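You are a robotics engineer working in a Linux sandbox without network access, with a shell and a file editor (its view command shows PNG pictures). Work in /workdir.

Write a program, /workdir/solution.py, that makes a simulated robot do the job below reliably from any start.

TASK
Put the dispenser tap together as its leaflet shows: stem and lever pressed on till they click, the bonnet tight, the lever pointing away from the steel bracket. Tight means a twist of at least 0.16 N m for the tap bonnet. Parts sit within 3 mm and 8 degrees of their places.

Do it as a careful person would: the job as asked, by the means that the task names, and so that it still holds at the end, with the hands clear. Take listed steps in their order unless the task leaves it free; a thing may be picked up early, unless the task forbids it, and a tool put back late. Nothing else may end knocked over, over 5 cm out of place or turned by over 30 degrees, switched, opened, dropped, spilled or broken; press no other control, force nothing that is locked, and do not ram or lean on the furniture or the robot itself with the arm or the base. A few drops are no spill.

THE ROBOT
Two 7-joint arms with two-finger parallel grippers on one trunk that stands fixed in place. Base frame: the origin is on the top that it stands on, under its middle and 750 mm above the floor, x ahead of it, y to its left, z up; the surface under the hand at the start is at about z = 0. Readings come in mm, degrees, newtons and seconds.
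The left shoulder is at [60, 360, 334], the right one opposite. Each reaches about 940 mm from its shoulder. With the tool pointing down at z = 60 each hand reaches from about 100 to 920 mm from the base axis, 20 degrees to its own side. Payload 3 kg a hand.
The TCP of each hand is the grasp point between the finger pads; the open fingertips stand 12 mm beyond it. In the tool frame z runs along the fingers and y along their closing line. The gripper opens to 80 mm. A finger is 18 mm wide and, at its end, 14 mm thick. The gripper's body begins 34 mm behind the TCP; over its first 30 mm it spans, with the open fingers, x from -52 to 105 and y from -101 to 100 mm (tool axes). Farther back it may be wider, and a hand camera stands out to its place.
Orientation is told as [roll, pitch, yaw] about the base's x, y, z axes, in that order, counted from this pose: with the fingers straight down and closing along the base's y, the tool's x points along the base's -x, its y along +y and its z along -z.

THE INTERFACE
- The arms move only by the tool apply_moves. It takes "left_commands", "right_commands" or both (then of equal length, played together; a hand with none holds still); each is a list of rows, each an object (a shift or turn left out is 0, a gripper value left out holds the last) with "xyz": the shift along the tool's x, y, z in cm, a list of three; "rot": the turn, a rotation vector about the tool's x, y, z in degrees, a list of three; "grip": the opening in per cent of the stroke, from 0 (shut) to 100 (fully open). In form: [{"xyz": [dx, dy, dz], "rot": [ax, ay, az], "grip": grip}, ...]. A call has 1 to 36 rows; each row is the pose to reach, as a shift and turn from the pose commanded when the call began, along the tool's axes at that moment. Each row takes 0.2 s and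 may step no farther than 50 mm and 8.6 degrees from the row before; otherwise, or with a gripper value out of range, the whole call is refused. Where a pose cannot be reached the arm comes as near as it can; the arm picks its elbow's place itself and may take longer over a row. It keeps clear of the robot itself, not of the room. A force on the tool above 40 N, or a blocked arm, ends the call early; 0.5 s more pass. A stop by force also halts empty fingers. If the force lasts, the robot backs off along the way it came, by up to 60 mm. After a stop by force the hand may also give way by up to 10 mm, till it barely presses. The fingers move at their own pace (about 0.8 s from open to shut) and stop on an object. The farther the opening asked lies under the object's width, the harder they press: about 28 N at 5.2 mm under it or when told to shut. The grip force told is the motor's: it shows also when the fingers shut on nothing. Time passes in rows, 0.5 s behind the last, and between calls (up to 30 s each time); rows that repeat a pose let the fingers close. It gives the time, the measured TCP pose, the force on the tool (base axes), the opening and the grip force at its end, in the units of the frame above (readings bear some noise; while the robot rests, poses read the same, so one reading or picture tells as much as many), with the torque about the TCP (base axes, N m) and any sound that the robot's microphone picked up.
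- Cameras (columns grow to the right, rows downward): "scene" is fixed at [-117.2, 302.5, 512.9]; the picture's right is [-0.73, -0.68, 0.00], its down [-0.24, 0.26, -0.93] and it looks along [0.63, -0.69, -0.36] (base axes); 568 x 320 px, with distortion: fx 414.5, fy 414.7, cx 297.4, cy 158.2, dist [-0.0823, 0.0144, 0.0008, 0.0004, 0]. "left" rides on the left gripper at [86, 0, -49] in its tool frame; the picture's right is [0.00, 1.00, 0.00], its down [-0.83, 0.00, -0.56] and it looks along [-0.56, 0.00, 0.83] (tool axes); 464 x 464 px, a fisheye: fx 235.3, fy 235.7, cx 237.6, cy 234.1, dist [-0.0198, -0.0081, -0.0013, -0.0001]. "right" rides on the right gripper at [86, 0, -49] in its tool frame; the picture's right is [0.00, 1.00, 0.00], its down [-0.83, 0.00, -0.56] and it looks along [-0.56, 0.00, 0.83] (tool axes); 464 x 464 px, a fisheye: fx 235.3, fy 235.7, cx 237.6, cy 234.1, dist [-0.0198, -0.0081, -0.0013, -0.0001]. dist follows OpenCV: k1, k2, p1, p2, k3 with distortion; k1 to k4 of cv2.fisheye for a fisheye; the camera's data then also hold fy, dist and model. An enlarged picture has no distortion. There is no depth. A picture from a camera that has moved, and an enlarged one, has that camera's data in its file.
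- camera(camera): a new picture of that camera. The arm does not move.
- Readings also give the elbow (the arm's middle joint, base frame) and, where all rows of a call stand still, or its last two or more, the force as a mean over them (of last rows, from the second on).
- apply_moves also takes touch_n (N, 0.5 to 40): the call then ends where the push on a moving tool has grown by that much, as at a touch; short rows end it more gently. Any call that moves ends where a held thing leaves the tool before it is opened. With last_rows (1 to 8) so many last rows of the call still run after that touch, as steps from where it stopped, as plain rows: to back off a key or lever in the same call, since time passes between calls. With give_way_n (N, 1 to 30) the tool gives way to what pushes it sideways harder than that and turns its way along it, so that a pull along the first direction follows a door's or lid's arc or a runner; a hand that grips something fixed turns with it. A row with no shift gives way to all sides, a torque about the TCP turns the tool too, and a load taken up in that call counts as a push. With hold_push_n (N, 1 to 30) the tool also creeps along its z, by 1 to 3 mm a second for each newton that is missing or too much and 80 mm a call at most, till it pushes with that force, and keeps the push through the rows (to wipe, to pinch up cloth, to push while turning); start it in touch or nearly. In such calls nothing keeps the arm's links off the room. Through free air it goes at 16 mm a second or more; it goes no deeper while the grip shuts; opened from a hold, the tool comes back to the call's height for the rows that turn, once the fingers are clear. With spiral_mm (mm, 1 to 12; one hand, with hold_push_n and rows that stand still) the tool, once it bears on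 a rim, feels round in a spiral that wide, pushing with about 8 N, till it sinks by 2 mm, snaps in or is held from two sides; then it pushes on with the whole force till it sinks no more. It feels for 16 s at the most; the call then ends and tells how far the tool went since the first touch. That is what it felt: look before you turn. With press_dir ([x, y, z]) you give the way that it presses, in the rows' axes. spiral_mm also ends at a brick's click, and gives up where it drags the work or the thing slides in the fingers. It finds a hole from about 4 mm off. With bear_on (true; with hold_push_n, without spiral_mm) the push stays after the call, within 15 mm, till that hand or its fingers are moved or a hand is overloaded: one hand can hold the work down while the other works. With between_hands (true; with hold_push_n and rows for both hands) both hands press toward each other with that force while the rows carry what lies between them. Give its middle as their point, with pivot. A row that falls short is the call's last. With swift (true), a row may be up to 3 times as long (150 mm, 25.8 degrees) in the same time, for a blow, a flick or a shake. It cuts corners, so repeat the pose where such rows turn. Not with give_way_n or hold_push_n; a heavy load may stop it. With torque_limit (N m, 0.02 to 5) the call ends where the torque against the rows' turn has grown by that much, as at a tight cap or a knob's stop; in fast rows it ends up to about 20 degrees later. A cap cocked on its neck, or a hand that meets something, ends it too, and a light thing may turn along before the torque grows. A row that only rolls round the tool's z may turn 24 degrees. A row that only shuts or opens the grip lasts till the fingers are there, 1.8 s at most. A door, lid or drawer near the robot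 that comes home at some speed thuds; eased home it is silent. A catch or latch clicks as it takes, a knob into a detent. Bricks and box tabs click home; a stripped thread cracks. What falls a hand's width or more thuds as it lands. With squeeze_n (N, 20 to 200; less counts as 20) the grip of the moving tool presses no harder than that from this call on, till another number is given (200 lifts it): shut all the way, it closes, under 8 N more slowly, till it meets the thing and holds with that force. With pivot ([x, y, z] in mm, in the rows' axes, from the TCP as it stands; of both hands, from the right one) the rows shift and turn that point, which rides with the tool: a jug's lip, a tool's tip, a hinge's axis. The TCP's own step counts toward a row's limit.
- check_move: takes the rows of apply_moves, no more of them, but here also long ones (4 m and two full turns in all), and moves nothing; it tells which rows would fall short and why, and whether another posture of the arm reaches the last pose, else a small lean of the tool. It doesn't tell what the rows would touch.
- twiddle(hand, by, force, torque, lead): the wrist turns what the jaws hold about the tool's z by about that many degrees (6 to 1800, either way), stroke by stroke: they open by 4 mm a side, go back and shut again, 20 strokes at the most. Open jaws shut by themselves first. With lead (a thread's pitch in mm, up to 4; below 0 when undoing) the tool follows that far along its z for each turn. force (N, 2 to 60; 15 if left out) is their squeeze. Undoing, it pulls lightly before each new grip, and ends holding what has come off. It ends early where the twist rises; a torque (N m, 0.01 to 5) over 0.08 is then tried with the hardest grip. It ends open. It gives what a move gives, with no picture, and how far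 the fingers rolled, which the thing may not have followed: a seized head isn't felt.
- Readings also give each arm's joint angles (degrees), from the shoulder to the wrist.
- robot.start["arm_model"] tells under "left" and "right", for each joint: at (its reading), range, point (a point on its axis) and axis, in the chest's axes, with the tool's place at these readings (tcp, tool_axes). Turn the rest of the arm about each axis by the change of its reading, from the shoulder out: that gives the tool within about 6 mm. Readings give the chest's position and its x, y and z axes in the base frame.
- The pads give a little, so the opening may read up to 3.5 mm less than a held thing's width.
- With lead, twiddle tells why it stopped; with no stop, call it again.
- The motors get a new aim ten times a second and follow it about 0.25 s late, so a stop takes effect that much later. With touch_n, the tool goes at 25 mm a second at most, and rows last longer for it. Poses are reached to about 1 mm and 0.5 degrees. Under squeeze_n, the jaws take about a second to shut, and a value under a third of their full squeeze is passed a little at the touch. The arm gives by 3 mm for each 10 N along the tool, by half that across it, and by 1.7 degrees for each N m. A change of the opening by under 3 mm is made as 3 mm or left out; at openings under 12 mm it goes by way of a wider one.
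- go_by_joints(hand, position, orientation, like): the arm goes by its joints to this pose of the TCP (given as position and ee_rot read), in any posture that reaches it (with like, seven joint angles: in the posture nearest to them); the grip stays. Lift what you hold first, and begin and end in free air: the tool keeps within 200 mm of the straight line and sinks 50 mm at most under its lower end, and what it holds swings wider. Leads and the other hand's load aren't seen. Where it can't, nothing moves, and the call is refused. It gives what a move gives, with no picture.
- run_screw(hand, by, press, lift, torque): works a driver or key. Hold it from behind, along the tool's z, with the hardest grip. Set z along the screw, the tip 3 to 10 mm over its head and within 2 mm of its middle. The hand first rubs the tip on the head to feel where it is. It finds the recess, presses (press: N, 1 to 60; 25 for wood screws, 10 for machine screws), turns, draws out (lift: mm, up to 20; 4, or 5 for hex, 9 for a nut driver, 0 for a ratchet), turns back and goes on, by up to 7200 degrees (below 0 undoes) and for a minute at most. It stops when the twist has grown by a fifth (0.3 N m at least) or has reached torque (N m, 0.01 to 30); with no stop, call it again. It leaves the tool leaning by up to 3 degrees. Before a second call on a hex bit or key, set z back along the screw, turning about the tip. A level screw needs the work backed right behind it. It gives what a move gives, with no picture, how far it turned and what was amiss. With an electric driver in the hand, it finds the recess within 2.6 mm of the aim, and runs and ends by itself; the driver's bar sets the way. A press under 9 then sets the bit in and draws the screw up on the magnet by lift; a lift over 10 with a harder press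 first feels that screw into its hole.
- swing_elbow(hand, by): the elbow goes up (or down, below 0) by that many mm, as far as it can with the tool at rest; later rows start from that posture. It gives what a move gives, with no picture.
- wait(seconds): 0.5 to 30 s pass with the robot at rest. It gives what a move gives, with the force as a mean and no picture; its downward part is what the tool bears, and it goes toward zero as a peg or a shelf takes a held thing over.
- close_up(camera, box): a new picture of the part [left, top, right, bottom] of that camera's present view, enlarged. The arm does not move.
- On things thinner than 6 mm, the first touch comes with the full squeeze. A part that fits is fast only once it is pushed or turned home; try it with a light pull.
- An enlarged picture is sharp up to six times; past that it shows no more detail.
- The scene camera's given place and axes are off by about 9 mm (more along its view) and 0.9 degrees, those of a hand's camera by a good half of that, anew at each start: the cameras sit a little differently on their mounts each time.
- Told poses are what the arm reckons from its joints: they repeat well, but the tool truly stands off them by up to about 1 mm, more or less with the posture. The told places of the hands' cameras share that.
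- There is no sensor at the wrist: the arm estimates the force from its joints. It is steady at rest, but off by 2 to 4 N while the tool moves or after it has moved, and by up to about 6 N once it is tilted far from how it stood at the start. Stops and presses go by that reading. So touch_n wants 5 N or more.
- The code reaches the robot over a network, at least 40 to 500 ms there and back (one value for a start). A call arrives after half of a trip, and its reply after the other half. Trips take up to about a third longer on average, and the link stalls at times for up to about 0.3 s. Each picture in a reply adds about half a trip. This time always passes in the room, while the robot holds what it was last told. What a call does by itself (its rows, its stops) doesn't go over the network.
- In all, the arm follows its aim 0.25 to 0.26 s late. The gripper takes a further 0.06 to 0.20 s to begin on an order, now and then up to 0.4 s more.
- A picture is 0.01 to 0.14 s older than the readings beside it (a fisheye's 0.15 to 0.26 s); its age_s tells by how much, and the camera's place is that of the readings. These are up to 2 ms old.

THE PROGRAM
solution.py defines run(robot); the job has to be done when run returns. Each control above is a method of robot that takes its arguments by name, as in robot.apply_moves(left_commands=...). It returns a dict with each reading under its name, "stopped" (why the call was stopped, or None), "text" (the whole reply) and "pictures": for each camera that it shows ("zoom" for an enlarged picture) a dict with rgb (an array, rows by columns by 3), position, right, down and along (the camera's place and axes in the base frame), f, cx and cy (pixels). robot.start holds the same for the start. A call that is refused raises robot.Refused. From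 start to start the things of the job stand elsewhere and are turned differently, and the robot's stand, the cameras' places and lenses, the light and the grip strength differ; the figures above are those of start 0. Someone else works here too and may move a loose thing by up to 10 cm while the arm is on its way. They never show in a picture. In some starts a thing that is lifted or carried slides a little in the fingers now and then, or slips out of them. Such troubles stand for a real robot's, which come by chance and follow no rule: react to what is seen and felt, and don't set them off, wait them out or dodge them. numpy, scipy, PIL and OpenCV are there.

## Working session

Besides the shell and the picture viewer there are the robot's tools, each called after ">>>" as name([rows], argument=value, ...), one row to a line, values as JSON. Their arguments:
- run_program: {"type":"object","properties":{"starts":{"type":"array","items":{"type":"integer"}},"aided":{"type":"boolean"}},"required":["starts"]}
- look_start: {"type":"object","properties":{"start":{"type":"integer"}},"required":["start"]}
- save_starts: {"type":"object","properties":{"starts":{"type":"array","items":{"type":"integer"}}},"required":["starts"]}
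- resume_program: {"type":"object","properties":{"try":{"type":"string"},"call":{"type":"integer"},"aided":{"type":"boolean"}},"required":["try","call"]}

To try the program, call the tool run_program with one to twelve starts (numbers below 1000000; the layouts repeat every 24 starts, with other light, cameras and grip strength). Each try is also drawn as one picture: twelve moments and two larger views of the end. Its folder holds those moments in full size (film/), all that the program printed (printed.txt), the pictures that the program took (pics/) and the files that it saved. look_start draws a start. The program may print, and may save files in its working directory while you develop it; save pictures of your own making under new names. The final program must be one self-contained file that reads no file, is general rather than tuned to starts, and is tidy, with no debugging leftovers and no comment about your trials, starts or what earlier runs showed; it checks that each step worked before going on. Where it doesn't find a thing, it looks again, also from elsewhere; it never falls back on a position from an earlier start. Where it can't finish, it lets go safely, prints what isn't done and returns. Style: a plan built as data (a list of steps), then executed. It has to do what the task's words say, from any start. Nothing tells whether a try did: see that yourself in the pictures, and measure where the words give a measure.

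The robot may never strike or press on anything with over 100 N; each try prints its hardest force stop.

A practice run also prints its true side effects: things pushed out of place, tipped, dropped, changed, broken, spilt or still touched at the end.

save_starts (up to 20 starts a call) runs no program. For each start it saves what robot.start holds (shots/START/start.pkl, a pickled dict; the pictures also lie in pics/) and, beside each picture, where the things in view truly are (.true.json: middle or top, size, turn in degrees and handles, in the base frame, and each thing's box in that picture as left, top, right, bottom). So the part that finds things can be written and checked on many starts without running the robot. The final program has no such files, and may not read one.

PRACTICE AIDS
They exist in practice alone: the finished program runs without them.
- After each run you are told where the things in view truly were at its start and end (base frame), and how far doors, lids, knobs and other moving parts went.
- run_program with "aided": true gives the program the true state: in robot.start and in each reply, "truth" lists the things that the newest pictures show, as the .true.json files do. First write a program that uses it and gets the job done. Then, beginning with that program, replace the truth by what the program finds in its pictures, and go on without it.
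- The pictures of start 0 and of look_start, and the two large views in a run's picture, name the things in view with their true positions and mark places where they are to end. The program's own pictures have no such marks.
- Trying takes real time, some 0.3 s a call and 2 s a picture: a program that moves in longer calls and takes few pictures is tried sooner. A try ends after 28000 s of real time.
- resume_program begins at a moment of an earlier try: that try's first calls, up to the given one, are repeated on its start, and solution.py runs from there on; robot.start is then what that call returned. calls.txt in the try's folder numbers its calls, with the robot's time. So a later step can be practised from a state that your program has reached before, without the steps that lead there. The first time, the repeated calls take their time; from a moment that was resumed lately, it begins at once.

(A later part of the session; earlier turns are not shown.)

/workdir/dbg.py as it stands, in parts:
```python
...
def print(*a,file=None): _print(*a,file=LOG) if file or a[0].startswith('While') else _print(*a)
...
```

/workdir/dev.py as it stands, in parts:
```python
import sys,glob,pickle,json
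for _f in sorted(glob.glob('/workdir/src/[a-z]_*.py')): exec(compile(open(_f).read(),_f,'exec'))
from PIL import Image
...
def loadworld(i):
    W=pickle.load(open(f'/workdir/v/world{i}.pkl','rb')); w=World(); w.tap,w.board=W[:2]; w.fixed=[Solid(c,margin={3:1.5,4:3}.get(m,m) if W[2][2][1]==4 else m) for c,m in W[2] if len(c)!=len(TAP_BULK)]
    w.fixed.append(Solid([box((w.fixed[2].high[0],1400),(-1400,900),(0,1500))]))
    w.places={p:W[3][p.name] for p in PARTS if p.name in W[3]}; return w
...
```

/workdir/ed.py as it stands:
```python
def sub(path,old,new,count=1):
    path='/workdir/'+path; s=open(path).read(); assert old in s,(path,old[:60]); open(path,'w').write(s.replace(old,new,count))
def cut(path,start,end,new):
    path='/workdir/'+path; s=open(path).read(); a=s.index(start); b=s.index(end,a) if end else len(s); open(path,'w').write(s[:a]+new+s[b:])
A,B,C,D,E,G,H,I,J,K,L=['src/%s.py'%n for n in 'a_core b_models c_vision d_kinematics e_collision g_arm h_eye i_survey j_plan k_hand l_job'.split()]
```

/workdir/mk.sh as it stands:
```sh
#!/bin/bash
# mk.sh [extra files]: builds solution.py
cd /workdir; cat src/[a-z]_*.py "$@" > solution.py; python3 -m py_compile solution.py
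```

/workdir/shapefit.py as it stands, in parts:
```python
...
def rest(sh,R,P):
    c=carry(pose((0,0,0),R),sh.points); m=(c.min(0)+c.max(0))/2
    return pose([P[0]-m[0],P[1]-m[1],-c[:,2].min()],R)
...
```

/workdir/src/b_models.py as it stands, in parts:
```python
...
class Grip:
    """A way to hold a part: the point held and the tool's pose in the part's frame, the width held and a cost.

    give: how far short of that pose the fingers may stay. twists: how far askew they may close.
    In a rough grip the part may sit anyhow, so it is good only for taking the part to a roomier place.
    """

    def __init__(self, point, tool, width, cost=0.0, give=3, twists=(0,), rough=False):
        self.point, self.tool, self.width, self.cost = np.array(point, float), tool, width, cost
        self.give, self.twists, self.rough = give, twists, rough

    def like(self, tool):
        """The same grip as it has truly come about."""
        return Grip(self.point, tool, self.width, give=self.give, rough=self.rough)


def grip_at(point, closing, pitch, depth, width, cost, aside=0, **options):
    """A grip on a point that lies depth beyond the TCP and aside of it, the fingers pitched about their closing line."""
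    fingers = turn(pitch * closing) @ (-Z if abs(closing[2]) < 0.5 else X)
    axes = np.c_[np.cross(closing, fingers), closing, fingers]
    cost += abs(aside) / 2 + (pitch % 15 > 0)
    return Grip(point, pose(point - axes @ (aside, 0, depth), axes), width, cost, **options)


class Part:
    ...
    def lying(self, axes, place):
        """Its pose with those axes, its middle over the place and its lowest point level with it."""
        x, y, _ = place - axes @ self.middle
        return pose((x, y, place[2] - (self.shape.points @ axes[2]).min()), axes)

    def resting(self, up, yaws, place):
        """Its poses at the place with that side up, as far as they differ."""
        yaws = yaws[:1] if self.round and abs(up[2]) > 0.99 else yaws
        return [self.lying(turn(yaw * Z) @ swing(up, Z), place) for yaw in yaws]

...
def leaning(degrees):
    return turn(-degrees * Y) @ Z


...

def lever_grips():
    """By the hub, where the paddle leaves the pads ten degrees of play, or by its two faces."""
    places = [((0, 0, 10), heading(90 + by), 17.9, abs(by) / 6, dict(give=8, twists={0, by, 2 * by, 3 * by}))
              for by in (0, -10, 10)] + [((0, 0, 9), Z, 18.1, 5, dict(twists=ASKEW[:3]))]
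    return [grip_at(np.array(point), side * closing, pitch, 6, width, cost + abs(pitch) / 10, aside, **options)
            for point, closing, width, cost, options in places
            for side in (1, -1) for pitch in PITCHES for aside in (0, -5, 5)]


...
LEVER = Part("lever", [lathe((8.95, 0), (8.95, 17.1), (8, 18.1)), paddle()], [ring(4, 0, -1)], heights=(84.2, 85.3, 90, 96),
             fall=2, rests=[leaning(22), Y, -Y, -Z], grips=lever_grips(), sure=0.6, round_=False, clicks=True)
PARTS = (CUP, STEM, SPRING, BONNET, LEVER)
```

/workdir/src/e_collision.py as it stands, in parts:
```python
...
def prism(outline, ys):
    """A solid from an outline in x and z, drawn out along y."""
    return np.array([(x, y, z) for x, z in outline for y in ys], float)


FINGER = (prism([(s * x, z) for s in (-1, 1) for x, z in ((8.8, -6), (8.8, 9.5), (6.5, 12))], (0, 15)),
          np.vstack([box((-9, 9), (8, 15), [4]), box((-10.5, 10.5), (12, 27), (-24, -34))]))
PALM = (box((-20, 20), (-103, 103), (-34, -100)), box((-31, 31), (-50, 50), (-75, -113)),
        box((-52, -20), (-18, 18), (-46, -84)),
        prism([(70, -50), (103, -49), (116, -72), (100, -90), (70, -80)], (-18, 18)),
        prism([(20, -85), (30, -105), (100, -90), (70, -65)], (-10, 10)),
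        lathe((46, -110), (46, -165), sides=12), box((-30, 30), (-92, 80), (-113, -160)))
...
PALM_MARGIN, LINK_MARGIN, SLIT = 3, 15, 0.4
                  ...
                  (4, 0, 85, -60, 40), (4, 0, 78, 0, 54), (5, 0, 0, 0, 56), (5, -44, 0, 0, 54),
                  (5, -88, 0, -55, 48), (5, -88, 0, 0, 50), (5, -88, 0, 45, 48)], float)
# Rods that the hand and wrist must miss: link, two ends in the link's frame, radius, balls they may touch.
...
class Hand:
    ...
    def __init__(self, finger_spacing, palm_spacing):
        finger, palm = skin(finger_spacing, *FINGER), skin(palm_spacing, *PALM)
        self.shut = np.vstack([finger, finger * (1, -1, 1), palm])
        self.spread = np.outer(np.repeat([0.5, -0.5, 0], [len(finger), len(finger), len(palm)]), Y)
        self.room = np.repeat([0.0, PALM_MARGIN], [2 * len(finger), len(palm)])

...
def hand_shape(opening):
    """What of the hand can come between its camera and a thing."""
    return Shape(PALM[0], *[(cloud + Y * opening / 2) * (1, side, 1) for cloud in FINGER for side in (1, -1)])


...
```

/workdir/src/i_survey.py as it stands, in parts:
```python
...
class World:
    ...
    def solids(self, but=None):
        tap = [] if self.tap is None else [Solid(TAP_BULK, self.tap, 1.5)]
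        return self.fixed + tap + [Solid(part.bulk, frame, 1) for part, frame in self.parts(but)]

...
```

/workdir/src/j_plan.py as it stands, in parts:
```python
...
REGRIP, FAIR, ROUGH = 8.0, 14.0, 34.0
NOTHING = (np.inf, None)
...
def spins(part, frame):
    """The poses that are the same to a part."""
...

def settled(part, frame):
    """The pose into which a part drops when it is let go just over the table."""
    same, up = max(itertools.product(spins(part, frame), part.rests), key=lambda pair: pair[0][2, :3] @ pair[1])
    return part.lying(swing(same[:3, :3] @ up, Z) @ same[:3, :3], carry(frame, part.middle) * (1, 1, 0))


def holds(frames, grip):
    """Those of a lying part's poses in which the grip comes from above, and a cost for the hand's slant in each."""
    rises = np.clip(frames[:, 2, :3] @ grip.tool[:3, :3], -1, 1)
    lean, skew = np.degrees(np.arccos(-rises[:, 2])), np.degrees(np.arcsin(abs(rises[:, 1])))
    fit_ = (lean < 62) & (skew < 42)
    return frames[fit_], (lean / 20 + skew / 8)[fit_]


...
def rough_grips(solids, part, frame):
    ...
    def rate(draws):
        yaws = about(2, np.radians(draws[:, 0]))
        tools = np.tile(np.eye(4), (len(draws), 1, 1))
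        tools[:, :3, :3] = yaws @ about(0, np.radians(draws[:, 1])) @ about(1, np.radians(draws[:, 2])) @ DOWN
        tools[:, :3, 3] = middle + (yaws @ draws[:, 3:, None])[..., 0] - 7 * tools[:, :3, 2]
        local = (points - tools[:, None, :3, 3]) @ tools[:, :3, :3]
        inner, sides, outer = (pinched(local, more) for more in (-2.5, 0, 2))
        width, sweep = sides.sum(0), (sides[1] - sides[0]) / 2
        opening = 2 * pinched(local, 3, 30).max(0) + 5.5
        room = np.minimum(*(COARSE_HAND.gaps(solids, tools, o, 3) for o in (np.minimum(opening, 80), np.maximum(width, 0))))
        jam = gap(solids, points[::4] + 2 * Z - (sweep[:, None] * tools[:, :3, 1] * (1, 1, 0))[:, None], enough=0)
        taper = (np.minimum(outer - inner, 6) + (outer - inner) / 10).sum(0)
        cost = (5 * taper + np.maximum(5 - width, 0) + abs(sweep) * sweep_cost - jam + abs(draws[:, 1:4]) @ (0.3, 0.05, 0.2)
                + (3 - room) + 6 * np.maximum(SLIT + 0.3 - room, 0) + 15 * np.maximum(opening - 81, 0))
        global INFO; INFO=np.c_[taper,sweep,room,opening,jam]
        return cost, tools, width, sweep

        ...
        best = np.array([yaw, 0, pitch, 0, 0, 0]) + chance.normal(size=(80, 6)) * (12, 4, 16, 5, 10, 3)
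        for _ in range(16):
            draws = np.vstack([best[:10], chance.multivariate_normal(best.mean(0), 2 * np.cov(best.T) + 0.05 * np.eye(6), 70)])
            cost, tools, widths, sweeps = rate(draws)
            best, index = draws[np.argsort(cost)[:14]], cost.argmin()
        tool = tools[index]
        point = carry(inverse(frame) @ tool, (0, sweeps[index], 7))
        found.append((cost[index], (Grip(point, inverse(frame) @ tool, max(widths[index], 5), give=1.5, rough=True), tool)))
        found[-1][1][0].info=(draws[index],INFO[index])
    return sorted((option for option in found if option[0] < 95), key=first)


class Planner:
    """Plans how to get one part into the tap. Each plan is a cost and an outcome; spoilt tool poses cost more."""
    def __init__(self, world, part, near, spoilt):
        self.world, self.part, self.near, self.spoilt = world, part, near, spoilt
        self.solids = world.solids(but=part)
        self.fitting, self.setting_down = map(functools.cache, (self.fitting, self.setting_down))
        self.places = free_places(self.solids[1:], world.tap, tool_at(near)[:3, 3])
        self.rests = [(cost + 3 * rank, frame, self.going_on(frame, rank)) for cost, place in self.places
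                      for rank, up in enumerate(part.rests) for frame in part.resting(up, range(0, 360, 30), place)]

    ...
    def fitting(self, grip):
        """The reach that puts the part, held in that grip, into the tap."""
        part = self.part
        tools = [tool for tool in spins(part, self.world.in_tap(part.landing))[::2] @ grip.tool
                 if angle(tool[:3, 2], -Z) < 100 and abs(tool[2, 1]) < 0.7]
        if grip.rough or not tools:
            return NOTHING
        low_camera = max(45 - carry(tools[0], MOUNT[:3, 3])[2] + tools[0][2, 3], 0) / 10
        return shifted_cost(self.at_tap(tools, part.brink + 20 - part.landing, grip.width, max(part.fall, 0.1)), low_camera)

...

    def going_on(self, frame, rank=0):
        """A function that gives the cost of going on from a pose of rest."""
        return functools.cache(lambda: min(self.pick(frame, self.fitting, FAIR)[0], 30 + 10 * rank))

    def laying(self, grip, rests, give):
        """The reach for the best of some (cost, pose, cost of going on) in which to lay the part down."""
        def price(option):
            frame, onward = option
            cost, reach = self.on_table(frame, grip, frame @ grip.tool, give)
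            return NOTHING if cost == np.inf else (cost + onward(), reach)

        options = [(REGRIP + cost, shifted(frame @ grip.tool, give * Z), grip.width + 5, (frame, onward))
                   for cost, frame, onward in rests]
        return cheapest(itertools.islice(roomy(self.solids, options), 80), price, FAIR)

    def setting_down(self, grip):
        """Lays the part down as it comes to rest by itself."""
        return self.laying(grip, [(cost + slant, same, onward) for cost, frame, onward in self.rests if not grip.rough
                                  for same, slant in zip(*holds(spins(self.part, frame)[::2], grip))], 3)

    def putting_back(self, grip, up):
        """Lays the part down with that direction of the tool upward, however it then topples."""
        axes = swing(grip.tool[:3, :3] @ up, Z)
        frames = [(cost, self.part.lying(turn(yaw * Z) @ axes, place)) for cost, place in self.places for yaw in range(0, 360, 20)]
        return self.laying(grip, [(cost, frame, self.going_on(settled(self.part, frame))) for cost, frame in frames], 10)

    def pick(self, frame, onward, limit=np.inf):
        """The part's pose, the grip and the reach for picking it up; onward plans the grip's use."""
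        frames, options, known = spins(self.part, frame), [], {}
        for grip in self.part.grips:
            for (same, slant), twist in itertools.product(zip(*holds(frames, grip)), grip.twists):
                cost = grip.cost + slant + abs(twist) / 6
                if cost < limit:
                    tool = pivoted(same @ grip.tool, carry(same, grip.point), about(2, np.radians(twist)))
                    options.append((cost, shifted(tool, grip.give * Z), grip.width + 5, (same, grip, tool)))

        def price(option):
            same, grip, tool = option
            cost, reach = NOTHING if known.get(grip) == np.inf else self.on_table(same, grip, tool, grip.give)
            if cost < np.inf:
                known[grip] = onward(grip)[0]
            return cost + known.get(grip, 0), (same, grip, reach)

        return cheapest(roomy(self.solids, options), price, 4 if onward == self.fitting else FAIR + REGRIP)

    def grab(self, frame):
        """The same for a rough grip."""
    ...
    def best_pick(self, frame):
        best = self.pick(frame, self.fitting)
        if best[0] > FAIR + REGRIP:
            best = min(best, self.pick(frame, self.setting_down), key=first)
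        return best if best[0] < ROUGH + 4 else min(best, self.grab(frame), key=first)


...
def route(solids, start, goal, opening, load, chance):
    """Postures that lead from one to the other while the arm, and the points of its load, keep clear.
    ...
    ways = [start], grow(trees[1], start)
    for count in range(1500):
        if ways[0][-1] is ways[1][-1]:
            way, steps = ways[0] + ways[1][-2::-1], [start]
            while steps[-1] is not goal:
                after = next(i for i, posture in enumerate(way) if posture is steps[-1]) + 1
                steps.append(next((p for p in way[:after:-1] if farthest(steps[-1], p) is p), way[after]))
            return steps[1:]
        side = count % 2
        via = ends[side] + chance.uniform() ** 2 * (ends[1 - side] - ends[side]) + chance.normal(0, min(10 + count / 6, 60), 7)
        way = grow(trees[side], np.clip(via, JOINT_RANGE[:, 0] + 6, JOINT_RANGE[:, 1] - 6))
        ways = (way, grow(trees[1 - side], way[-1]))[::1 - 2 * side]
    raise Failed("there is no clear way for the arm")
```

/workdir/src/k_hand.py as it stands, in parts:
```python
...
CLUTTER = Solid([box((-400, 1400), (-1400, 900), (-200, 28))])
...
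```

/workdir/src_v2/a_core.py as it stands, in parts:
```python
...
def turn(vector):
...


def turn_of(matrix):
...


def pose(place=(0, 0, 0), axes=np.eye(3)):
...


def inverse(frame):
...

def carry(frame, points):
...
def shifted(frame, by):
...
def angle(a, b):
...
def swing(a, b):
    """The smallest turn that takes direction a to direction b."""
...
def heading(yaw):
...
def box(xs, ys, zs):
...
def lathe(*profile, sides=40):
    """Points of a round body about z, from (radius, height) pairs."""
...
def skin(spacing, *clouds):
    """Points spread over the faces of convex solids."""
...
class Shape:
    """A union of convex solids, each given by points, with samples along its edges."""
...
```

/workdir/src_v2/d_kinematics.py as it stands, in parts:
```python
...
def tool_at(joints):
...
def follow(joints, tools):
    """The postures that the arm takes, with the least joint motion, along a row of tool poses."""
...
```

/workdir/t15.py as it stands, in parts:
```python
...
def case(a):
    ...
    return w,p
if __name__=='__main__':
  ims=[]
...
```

```bash
cd /workdir && cat > e1.py <<'E'
from ed import *
cut(E,'PALM = (','TRUNK =','''PALM = (np.vstack([box((-x, x), (-y, y), zs) for x, y, zs in ((10, 92, [-34]), (18, 83, [-34]), (12, 102, (-45, -100)),
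                                                              (20, 92, (-45, -100)))]),
        box((-31, 31), (-50, 50), (-75, -113)), box((-52, -20), (-15, 15), (-46, -84)),
        prism([(70, -50), (90, -46), (107, -64), (108, -76), (100, -90), (70, -80)], (-18, 18)),
        prism([(20, -85), (30, -105), (100, -90), (70, -65)], (-10, 10)),
        lathe((46, -110), (46, -165), sides=12), box((-30, 30), (-92, 80), (-113, -160)))
WRIST = lathe((48, -200), (48, -240), (48, -280), sides=12)
''')
sub(E,'(5, -88, 0, -55, 48), (5, -88, 0, 0, 50), (5, -88, 0, 45, 48)','(5, -88, 0, -55, 36), (5, -88, 0, 0, 36), (5, -88, 0, 45, 36)')
sub(E,'skin(finger_spacing, *FINGER), skin(palm_spacing, *PALM)','skin(finger_spacing, *FINGER), np.vstack([skin(palm_spacing, *PALM), WRIST])')
sub(E,'return Shape(PALM[0], *[','return Shape(box((-20, 20), (-103, 103), (-34, -100)), *[')
sub(J,'(3 - room) + 6 * np.maximum(SLIT + 0.3 - room, 0)','(3 - room) + 8 * np.maximum(SLIT + 0.7 - room, 0)')
E
python3 e1.py; (python3 t16.py 70 13:3 > v/a.txt &  python3 t15.py 14:4 23:0 18:1 20:4 > v/b.txt; wait); head -8 v/a.txt; sed -n 16,24p v/a.txt; cat v/b.txt
```

```text
70 spring [ 497.  -570.9    5.8]
   5 +4 way 2 pass 70 n 56 joint 36 links 5 [258.8   0.6   5.1   0.3 -28.4   7.4] [ 0.  28.3  3.  75.1  0. ]
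   5 +4 way 2 pass 70 n 56 joint 36 links 6 [258.8   0.6   4.9   0.5 -28.5   7. ] [ 0.  28.5  3.  75.4  0. ]
   5 +2 way 1 pass 67 n 59 joint 35 links 6 [256.8   1.6   5.5   0.1 -27.1   6.9] [ 0.  27.   3.  72.5  0. ]
   5 +2 way 2 pass 71 n 64 joint 35 links 12 [255.5   1.5   4.4   0.4 -29.1   6. ] [ 0.  29.   3.  76.6  0. ]
   6 +3 way 2 pass 64 n 73 joint 35 links 15 [256.8   3.1   3.6   0.7 -25.8   5.6] [ 0.1 25.7  3.  70.   0. ]
   8 +inf way inf pass 67 n 68 joint 35 links 12 [260.4   2.1   4.   -1.4 -27.1   4.6] [ 0.2 27.1  1.1 72.6  0. ]
   17 +9 way 6 pass 17 n 130 joint 36 links 3 [264.1  12.6   5.7  -0.3  -2.6   6.3] [ 1.6  2.   0.8 22.9  0. ]
13:3 bonnet [ 438.2 -498.1   10.5]
   5 +1 way 0 pass 65 n 170 joint 28 links 40 [300.9  -0.  -26.   -7.1 -14.6   1.9] [ 0.  14.6  2.6 70.2  0. ]
   6 +1 way 0 pass 61 n 162 joint 28 links 40 [301.3   1.  -25.4  -7.6 -12.7   1.8] [ 0.1 12.7  2.6 66.4  0. ]
   6 +10 way 6 pass 56 n 102 joint 23 links 27 [132.1  -0.   42.5  -3.5 -10.2   6.9] [ 0.  10.2  1.4 61.9  0. ]
   6 +10 way 6 pass 54 n 100 joint 22 links 31 [131.6  -0.2  42.8  -4.   -9.1   6.9] [ 0.   9.1  1.4 59.7  0. ]
   6 +2 way 1 pass 57 n 154 joint 28 links 40 [301.2   1.7 -27.4  -3.7 -10.6   3.7] [ 0.1 10.5  1.5 62.1  0. ]
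   7 +2 way 0 pass 67 n 104 joint 26 links 25 [134.9   0.4  30.1   6.6 -15.4   1.9] [ 0.2 15.4  2.3 72.1  0. ]
   7 +3 way 1 pass 64 n 106 joint 26 links 24 [133.8  -0.3  30.1   5.8 -13.9   2. ] [ 0.2 13.9  1.7 69.4  0. ]
   7 +inf way inf pass 49 n 130 joint 26 links 37 [120.3  -0.9  38.9   8.1   6.7   0.3] [ 0.1 -6.7  1.2 54.6  0. ]
14:4 lever 11s
   6 +1 w 18 [243.7   6.6  -3.6  15.7   1.9  15.2] [ 0.1  0.   2.9 24.5  0. ]
   6 +2 w 18 [241.5   6.2  -5.4  16.2   1.6  12.6] [ 0.   1.1  2.7 25.6  0. ]
   6 +7 w 50 [137.8   0.2  11.   -0.6  -7.5   1.7] [ 0.2  6.7  1.2 68.9  0. ]
   7 +6 w 50 [315.8  -0.1 -12.3   1.1   4.    1.7] [ 0.5 -3.1  1.2 61.3  0. ]
23:0 seal cup 13s
   3 +6 w 20 [248.2   0.2 -19.8  -1.4 -10.2   7.1] [ 0.  10.2  3.  45.7  0. ]
   3 +inf w 20 [122.6  -0.   44.3   4.    0.6   8. ] [ 0.  -0.6  2.7 26.5  0. ]
   3 +3 w 20 [248.3  -0.1 -18.4  -1.9 -13.1   5.5] [ 0.  13.1  2.9 51.5  0. ]
   4 +inf w 20 [122.7  -0.   45.1   3.2   0.8   9.2] [ 0.  -0.8  2.5 26.8  0. ]
18:1 stem 11s
   1 +3 w 39 [274.2  -0.1  -3.6  -0.4  -0.    1.7] [ 0.   0.   2.4 44.8  0. ]
   1 +2 w 39 [272.5  -0.   -3.6  -0.4   0.2   1.7] [ 0.  -0.2  2.4 45.1  0. ]
   1 +4 w 39 [271.8  -0.1  -3.2  -0.   -0.    1.7] [ 0.   0.   2.3 44.8  0. ]
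   1 +5 w 39 [273.2  -0.1  -3.3  -0.    0.6   1.8] [ 0.  -0.6  2.3 45.9  0. ]
20:4 lever 10s
   6 +7 w 51 [248.2  -0.  -21.8   2.2  -2.    2.3] [ 0.4  1.4  1.1 59.1  0. ]
   10 +inf w 26 [289.6  -0.1 -17.1 -10.9  -5.9   2.3] [ 1.  -0.2  1.4 33.8  0. ]
   10 +7 w 27 [289.3   0.3 -15.5  -9.3  -5.5   3.3] [ 1.4 -0.4  2.4 34.1  0. ]
   11 +9 w 27 [288.4   0.1 -13.  -11.1  -6.9   1.6] [ 1.1  0.5  1.1 35.7  0. ]
```

```bash
cd /workdir && cat > e1.py <<'E'
from ed import *
sub(B,'''    In a rough grip the part may sit anyhow, so it is good only for taking the part to a roomier place.
''','''    firm: whether it can put the part in. In a rough one the part may sit anyhow: it only takes it to a roomier place.
''')
sub(B,'give=3, twists=(0,), rough=False):','give=3, twists=(0,), firm=True, rough=False):')
sub(B,'self.give, self.twists, self.rough = give, twists, rough','self.give, self.twists, self.firm, self.rough = give, twists, firm and not rough, rough')
sub(B,'give=self.give, rough=self.rough)','give=self.give, firm=self.firm, rough=self.rough)')
cut(B,'def lever_grips','    return [grip_at(np.array','''def lever_grips():
    """By the hub, where the paddle leaves the pads ten degrees of play; or end to end, to roll it right side up."""
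    places = [((0, 0, 10), heading(90 + by), 17.9, abs(by) / 6, dict(give=8, twists={0, by, 2 * by, 3 * by}))
              for by in (0, -10, 10)] + [((15.5, 0, 14), X, 48.9, 5, dict(give=5, firm=False))]
''')
sub(J,'if grip.rough or not tools:','if not grip.firm or not tools:')
sub(J,'holds(spins(self.part, frame)[::2], grip))], 3)','holds(spins(self.part, frame)[::2], grip))], 3 if grip.firm else 7)')
sub(J,'''        return best if best[0] < ROUGH + 4 else min(best, self.grab(frame), key=first)''','''        cramped = all(np.linalg.norm((carry(frame, self.part.middle) - place)[:2]) > 40 for _, place in self.places)
        return best if best[0] < (ROUGH + 4 if cramped else np.inf) else min(best, self.grab(frame), key=first)''')
sub(J,"        global INFO; INFO=np.c_[taper,sweep,room,opening,jam]\n","")
sub(J,"        found[-1][1][0].info=(draws[index],INFO[index])\n","")
sub(J,"if option[0] < 95)","if option[0] < 60)")
E
python3 e1.py; cat > t17.py <<'E'
from dev import *
import time
def sim(w,p,near):
    s=''
    for k in range(5):
        P=Planner(w,p,near,[]); c,r=P.best_pick(w.places[p])
        if r is None: return s+'NONE'
        same,g,re=r; near=re.joints; s+='[up %s] %.0f%s l%d w%d/%d lift %.0f '%(w.places[p][2,:3].round(1),c,'R'*g.rough,angle(re.goal[:3,2],-Z),g.width,re.opening,(re.goal-same@g.tool)[2,3])
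        g=g.like(inverse(same)@re.goal)
        a=P.fitting(g); b=P.setting_down(g) if a[0]>FAIR+REGRIP else NOTHING
        if min(a[0],b[0])==np.inf: b=P.putting_back(g,re.goal[2,:3]); s+='back '
        if min(a[0],b[0])==np.inf: return s+'STUCK'
        if a[0]<=b[0]: return s
        near=b[1].joints; w.places[p]=settled(p,b[1].goal@inverse(g.tool)); s+='> '
    return s+'LOOP'
if __name__=='__main__':
  for a in sys.argv[1:]:
    k,u=map(int,a.split(':')); p=PARTS[k]
    for yaw,place in ((0,(430,-330,0)),(70,(260,-230,0))):
        w=loadworld(14); w.places={p:p.resting(p.rests[u],[yaw],np.array(place,float))[0]}; w.fixed=[s for s in w.fixed if s.margin!=0.5]
        for q in PARTS[:k]: w.seated[q]=q.seat
        w.places[p]=shifted(w.places[p],(0,-90,0)); t=time.time(); print(a,sim(w,p,np.array([0,-20,0,140,0,40,0.])),'%.0fs'%(time.time()-t),flush=True)
E
(python3 t17.py 4:1 4:3 0:1 > v/a.txt &  python3 t17.py 4:2 0:2 3:1 3:2 2:1 > v/b.txt; wait); cat v/a.txt v/b.txt
```

```text
Still running in the background as job /tmp/bash_jobs.1000/2859db31b38e (pid 7707).
```

```bash
cd /workdir && cat v/a.txt v/b.txt
```

```text
4:1 [up [0. 1. 0.]] 35R l0 w50/60 lift 0 back > [up [0. 1. 0.]] 67 l0 w48/58 lift 0 > [up [0. 1. 0.]] 66 l14 w48/58 lift 0 > [up [0. 1. 0.]] 65 l15 w48/58 lift 0 > [up [0. 1. 0.]] 65 l15 w48/58 lift 0 > LOOP 233s
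4:1 [up [0. 1. 0.]] 40R l1 w51/61 lift 0 back > [up [0. 1. 0.]] 65 l14 w48/58 lift 0 > [up [0. 1. 0.]] 65 l14 w48/58 lift 0 > [up [0. 1. 0.]] 65 l15 w48/58 lift 0 > [up [0. 1. 0.]] 65 l15 w48/58 lift 0 > LOOP 267s
4:2 [up [ 0. -1.  0.]] 35R l0 w51/61 lift 0 back > [up [ 0. -1.  0.]] 79 l14 w48/58 lift 0 > [up [ 0. -1.  0.]] 78 l14 w48/58 lift 0 > [up [ 0. -1.  0.]] 78 l14 w48/58 lift 0 > [up [ 0. -1. -0.]] 78 l14 w48/58 lift 0 > LOOP 221s
4:2 [up [ 0. -1.  0.]] 40R l0 w51/61 lift 0 back > [up [ 0. -1.  0.]] 79 l14 w48/58 lift 0 > [up [-0. -1.  0.]] 78 l14 w48/58 lift 0 > [up [-0. -1.  0.]] 78 l15 w48/58 lift 0 > [up [-0. -1.  0.]] 78 l15 w48/58 lift 0 > LOOP 265s
0:2 [up [ 0.  0. -1.]] 49 l54 w19/29 lift 5 > [up [ 1. -0.  0.]] 15 l14 w19/29 lift 0  77s
```

```bash
cd /workdir && kill -- -$(cat /tmp/bash_jobs.1000/2859db31b38e/pid); cat > e1.py <<'E'
from ed import *
cut(J,'def settled(','def holds(','''def nearest_rest(part, frame):
    """The rank of the rest that is nearest to a part's pose, and the turn into it."""
    ups = [(rank, same[:3, :3] @ up) for rank, up in enumerate(part.rests) for same in spins(part, frame)]
    rank, up = max(ups, key=lambda pair: pair[1][2])
    return rank, swing(up, Z)


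def settled(part, frame):
    """The pose into which a part drops when it is let go just over the table."""
    return part.lying(nearest_rest(part, frame)[1] @ frame[:3, :3], carry(frame, part.middle) * (1, 1, 0))


''')
sub(J,'frame, self.going_on(frame, rank))','frame, self.going_on(frame, rank))')
cut(J,'    def going_on(','    def laying(','''    def going_on(self, frame, rank):
        """A function that gives the cost of going on from a pose of rest."""
        return functools.cache(lambda: min(self.pick(frame, self.fitting, FAIR)[0], 30 + 10 * rank))

''')
cut(J,'    def setting_down(','    def pick(','''    def setting_down(self, grip):
        """Lays the part down for a new grip: in a pose of rest or, to roll it over, with the hand pitched far."""
        if grip.rough:
            return NOTHING
        if not grip.firm:
            return min((self.putting_back(grip, -leaning(pitch)) for pitch in (-32, 45)), key=first)
        return self.laying(grip, [(cost + slant, same, onward) for cost, frame, onward in self.rests
                                  for same, slant in zip(*holds(spins(self.part, frame)[::2], grip))], 3)

    def putting_back(self, grip, up):
        """Lays the part down with that direction of the tool upward, however it then topples."""
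        axes = swing(grip.tool[:3, :3] @ up, Z)
        rank, fall = nearest_rest(self.part, pose(axes=axes))
        frames = [(cost + np.linalg.norm(turn_of(fall)) / 2, self.part.lying(turn(yaw * Z) @ axes, place))
                  for cost, place in self.places for yaw in range(0, 360, 20)]
        return self.laying(grip, [(cost, frame, self.going_on(settled(self.part, frame), rank)) for cost, frame in frames], 10)

''')
sub(J,'''        for grip in self.part.grips:
            for (same''','''        for grip in (grip for grip in self.part.grips if grip.firm or onward != self.fitting):
            for (same''')
E
python3 e1.py; sed -i 's/for k in range(5)/for k in range(4)/; s/for yaw,place in .*/for yaw,place in ((0,(430,-330,0)),):/' t17.py;  (timeout 500 python3 t17.py 4:1 4:3 0:1 > v/a.txt &  timeout 500 python3 t17.py 4:2  3:1 3:2 2:1 > v/b.txt; wait); cat v/a.txt v/b.txt
```

```text
4:1 [up [0. 1. 0.]] 35R l0 w50/60 lift 0 back > [up [0. 1. 0.]] 42 l45 w48/58 lift 0 > [up [-0.4 -0.   0.9]] 5 l7 w17/27 lift 0  128s
4:2 [up [ 0. -1.  0.]] 35R l0 w51/61 lift 0 back > [up [ 0. -1.  0.]] 42 l24 w48/58 lift 0 > [up [-0.4  0.   0.9]] 6 l11 w17/27 lift 0  116s
3:1 [up [1. 0. 0.]] 10 l29 w36/46 lift 0  0s
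3:2 [up [ 0.  0. -1.]] 46 l54 w36/46 lift 4 > [up [-1. -0.  0.]] 14 l19 w36/46 lift 0  56s
2:1 [up [1. 0. 0.]] 12 l29 w13/23 lift 2  0s
```

```bash
cd /workdir && cat > t11.py <<'E'
from dev import *
import time,cProfile,pstats,signal
p=LEVER; w=loadworld(14); w.places={p:p.resting(p.rests[3],[0],np.array((430,-420,0.)))[0]}; w.fixed=[s for s in w.fixed if s.margin!=0.5]
for q in PARTS[:4]: w.seated[q]=q.seat
P=Planner(w,p,np.array([0,-20,0,140,0,40,0.]),[])
def h(*a): raise TimeoutError
signal.signal(signal.SIGALRM,h); signal.alarm(100)
pr=cProfile.Profile(); pr.enable()
try: print(P.pick(w.places[p],P.setting_down)[0])
except TimeoutError: pass
pr.disable(); pstats.Stats(pr).sort_stats('cumtime').print_stats(22)
E
python3 t11.py | cut -c1-130 | sed 's#/workdir/src/##' | tail -25
```

```text
   ncalls  tottime  percall  cumtime  percall filename:lineno(function)
     65/1    0.166    0.003   83.340   83.340 j_plan.py:300(pick)
   6094/1    0.056    0.000   83.279   83.279 j_plan.py:15(cheapest)
      561    0.004    0.000   83.158    0.148 j_plan.py:310(price)
     6009    0.431    0.000   79.233    0.013 j_plan.py:218(on_table)
      189    0.112    0.001   77.955    0.412 j_plan.py:283(setting_down)
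      189    0.032    0.000   77.087    0.408 j_plan.py:272(laying)
     6009    0.090    0.000   77.022    0.013 j_plan.py:208(reach)
     5487    0.035    0.000   75.352    0.014 j_plan.py:274(price)
     5912    0.111    0.000   52.323    0.009 j_plan.py:39(posture_for)
    11379    0.148    0.000   31.757    0.003 j_plan.py:47(price)
    43051    8.216    0.000   28.708    0.001 e_collision.py:65(gap_to_each)
    17219    0.197    0.000   25.544    0.001 j_plan.py:34(room_cost)
    17219    8.997    0.001   25.305    0.001 e_collision.py:83(links_gaps)
    25832    0.030    0.000   24.697    0.001 e_collision.py:52(gaps)
     6009    0.185    0.000   24.264    0.004 j_plan.py:76(way_in)
  2275402   23.027    0.000   23.027    0.000 {method 'reduce' of 'numpy.ufunc' objects}
    11379    2.117    0.000   22.916    0.002 d_kinematics.py:74(follow)
    25832    0.037    0.000   22.717    0.001 e_collision.py:79(gap)
   119630    3.760    0.000    7.480    0.000 d_kinematics.py:22(link_frames)
   102411    1.889    0.000    6.724    0.000 a_core.py:32(turn_of)
    12350    0.022    0.000    6.053    0.000 j_plan.py:87(<genexpr>)
     6272    0.005    0.000    6.051    0.001 {built-in method builtins.next}
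```

```bash
cd /workdir && (timeout 570 python3 t17.py 4:3 0:1 > v/a.txt &  timeout 570 python3 t5.py 13 14 18 20 22 23 2 5 7 9 10 11 12 17 19 21 > v/b.txt; wait); cat v/a.txt v/b.txt
```

```text
4:3 [up [ 0.  0. -1.]] 95 l15 w17/27 lift 0 > [up [ 0.  0. -1.]] 82 l45 w48/58 lift 2 > [up [-0.  1. -0.]] 53 l30 w48/58 lift 0 > [up [-0.4  0.   0.9]] 6 l8 w17/27 lift 0  514s
0:1 [up [1. 0. 0.]] 12 l14 w19/29 lift 0  0s
13 sea 8 p15 l14 w19/29 8s | ste 33 p120 l21 w7/34 > 9 p85 l13 w7/17 10s | spr 15 p-25 l24 w13/23 1s | bon 43R p-26 l26 w35/74 > 6 p-5 l4 w36/46 18s | lev 15 p15 l6 w17/27 3s
14 sea 10 p45 l45 w19/29 0s | ste 11 p90 l8 w7/39 2s | spr 7 p5 l5 w13/23 4s | bon 7 p-15 l15 w36/46 4s | lev 41R p18 l7 w17/28 > 5 p20 l1 w17/27 13s
18 sea 5 p15 l15 w19/29 2s | ste 38R p133 l3 w39/49 ROUTE > 11 p95 l3 w7/17 37s | spr 6 p15 l15 w13/23 1s | bon 5 p5 l4 w36/46 0s | lev 7 p-15 l12 w17/27 0s
20 sea 6 p5 l4 w19/29 1s | ste 40R p90 l9 w14/26 > 9 p90 l8 w7/38 23s | spr 4 p15 l14 w13/23 0s | bon 7 p15 l15 w36/46 4s | lev 19 p-5 l26 w17/50 0s
22 sea 6 p5 l5 w19/29 2s | ste 35R p164 l0 w39/49 > 9 p85 l13 w7/39 16s | spr 13 p-30 l29 w13/23 3s | bon 11 p-25 l24 w36/46 6s | lev 14 p30 l9 w17/42 2s
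23 sea 40R p-18 l18 w19/55 > 7 p-5 l4 w19/29 26s | ste 9 p90 l8 w7/17 3s | spr 5 p15 l14 w13/23 1s | bon 10 p15 l15 w36/46 1s | lev 10 p30 l9 w17/29 3s
2 sea 10 p-15 l14 w19/29 1s | ste 29 p115 l16 w7/20 > 4 p90 l8 w7/17 11s | spr 8 p10 l9 w13/23 9s | bon 12 p35 l35 w36/46 14s | lev 11 p45 l23 w17/29 0s
5 sea 8 p15 l15 w19/29 8s | ste 5 p90 l8 w7/20 0s | spr 4 p15 l14 w13/23 2s | bon 9 p30 l29 w36/46 3s | lev 12 p5 l17 w17/42 1s
7 sea 6 p15 l15 w19/29 2s | ste 43R p-119 l10 w31/44 > 12 p95 l3 w7/17 27s | spr 7 p5 l4 w13/23 2s | bon 6 p15 l15 w36/46 0s | lev 7 p15 l6 w17/27 0s
9 sea 6 p0 l0 w19/29 2s | ste 21 p-90 l8 w7/25 > 4 p90 l8 w7/17 3s | spr 6 p15 l14 w13/23 3s | bon 7 p15 l14 w36/46 3s | lev 8 p5 l50 w17/27 0s
10 sea 10 p-15 l14 w19/29 1s | ste 10 p85 l13 w7/17 4s | spr 6 p15 l15 w13/23 3s | bon 6 p15 l15 w36/46 2s | lev 15 p15 l36 w17/32 1s
11 sea 9 p15 l15 w19/29 13s | ste 19 p-90 l8 w7/17 > 7 p85 l13 w7/17 4s | spr 10 p30 l29 w13/23 1s | bon 8 p15 l15 w36/46 5s | lev 6 p15 l7 w17/27 0s
12 sea 5 p15 l15 w19/29 1s | ste 26 p-105 l6 w7/24 > 11 p80 l18 w7/25 6s | spr 6 p15 l14 w13/23 2s | bon 7 p15 l19 w36/46 0s | lev 22 p25 l22 w17/38 8s
17 sea 6 p15 l15 w19/29 1s | ste 6 p85 l13 w7/17 1s | spr 6 p5 l5 w13/23 1s | bon 5 p5 l5 w36/46 1s | lev 12 p15 l12 w17/45 0s
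19 sea 10 p10 l9 w19/29 9s | ste 33 p105 l6 w7/17 > 8 p90 l8 w7/17 26s | spr 8 p10 l9 w13/23 10s | bon 6 p-10 l9 w36/46 2s | lev 15 p-5 l26 w17/49 0s
21 sea 7 p15 l15 w19/29 7s | ste 27 p-95 l3 w7/38 > 10 p75 l23 w7/17 13s | spr 8 p5 l5 w13/23 0s | bon 5 p5 l4 w36/46 2s | lev 13 p30 l9 w17/42 2s
```

```bash
cd /workdir && cat > e1.py <<'E'
from ed import *
sub(J,'''        side = count % 2
        via = ends[side] + chance.uniform() ** 2 * (ends[1 - side] - ends[side]) + chance.normal(0, min(10 + count / 6, 60), 7)
''','''        side = count % 2
        via = ends[side] + chance.uniform() ** 2 * (ends[1 - side] - ends[side]) + chance.normal(0, min(10 + count / 6, 60), 7)
        if count % 4 < 2:
            via = trees[side][chance.integers(len(trees[side]))][-1]
            via, = follow(via, [shifted(tool_at(via), chance.normal((-25, 25, 50), 45))])
''')
E
python3 e1.py; cat > t18.py <<'E'
from t15 import *
for a in sys.argv[1:]:
    w,p=case(a); f=w.places[p]; near=np.array([30,12,-34,111,0,108,-5.])
    P=Planner(w,p,near,[]); c,(same,g,re)=P.best_pick(f); P=Planner(w,p,re.joints,[]); b=P.fitting(g)
    if b[1] is None: b=P.setting_down(g)
    if b[1] is None: b=P.putting_back(g,re.goal[2,:3])
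    o=[]
    for q0,q1,op,load in ((near,re.joints,re.opening,np.zeros((0,3))),(re.joints,b[1].joints,g.width,carry(inverse(g.tool),p.skin))):
        for seed in range(4):
            t=time.time()
            try: r=route(w.solids(p)+[CLUTTER],q0,q1,op,load,np.random.default_rng(seed)); o.append('%d/%.0fs'%(len(r),time.time()-t))
            except Failed: o.append('FAIL')
    print(a,'%.0f'%c,*o,flush=True)
E
(timeout 570 python3 t18.py 18:1 13:3 70 > v/a.txt &  timeout 570 python3 t18.py 20:1 23:0 14:4 7:1 22:1 > v/b.txt; wait); cat v/a.txt v/b.txt
```

```text
18:1 38 5/5s 5/2s 5/5s 4/1s 6/3s 4/2s 6/9s 6/7s
13:3 40 5/0s 3/1s 3/0s 3/0s 3/1s 3/0s 3/1s 3/0s
70 42 4/1s 4/3s 4/2s 4/2s 5/2s 6/3s 4/4s 5/6s
20:1 40 3/1s 4/0s 3/1s 3/1s 4/1s 3/2s 6/2s 5/2s
23:0 40 3/2s 5/1s 5/1s 5/2s 7/22s 6/10s 5/3s 6/11s
14:4 41 3/0s 3/0s 4/1s 3/1s 3/1s 3/0s 3/0s 4/0s
7:1 43 3/0s 4/0s 3/0s 3/0s 3/0s 4/1s 4/0s 3/0s
22:1 35 3/0s 2/0s 3/0s 2/0s 3/0s 3/0s 3/1s 3/0s
```

```bash
cd /workdir && ./mk.sh dbg.py
```

```text
(no output)
```

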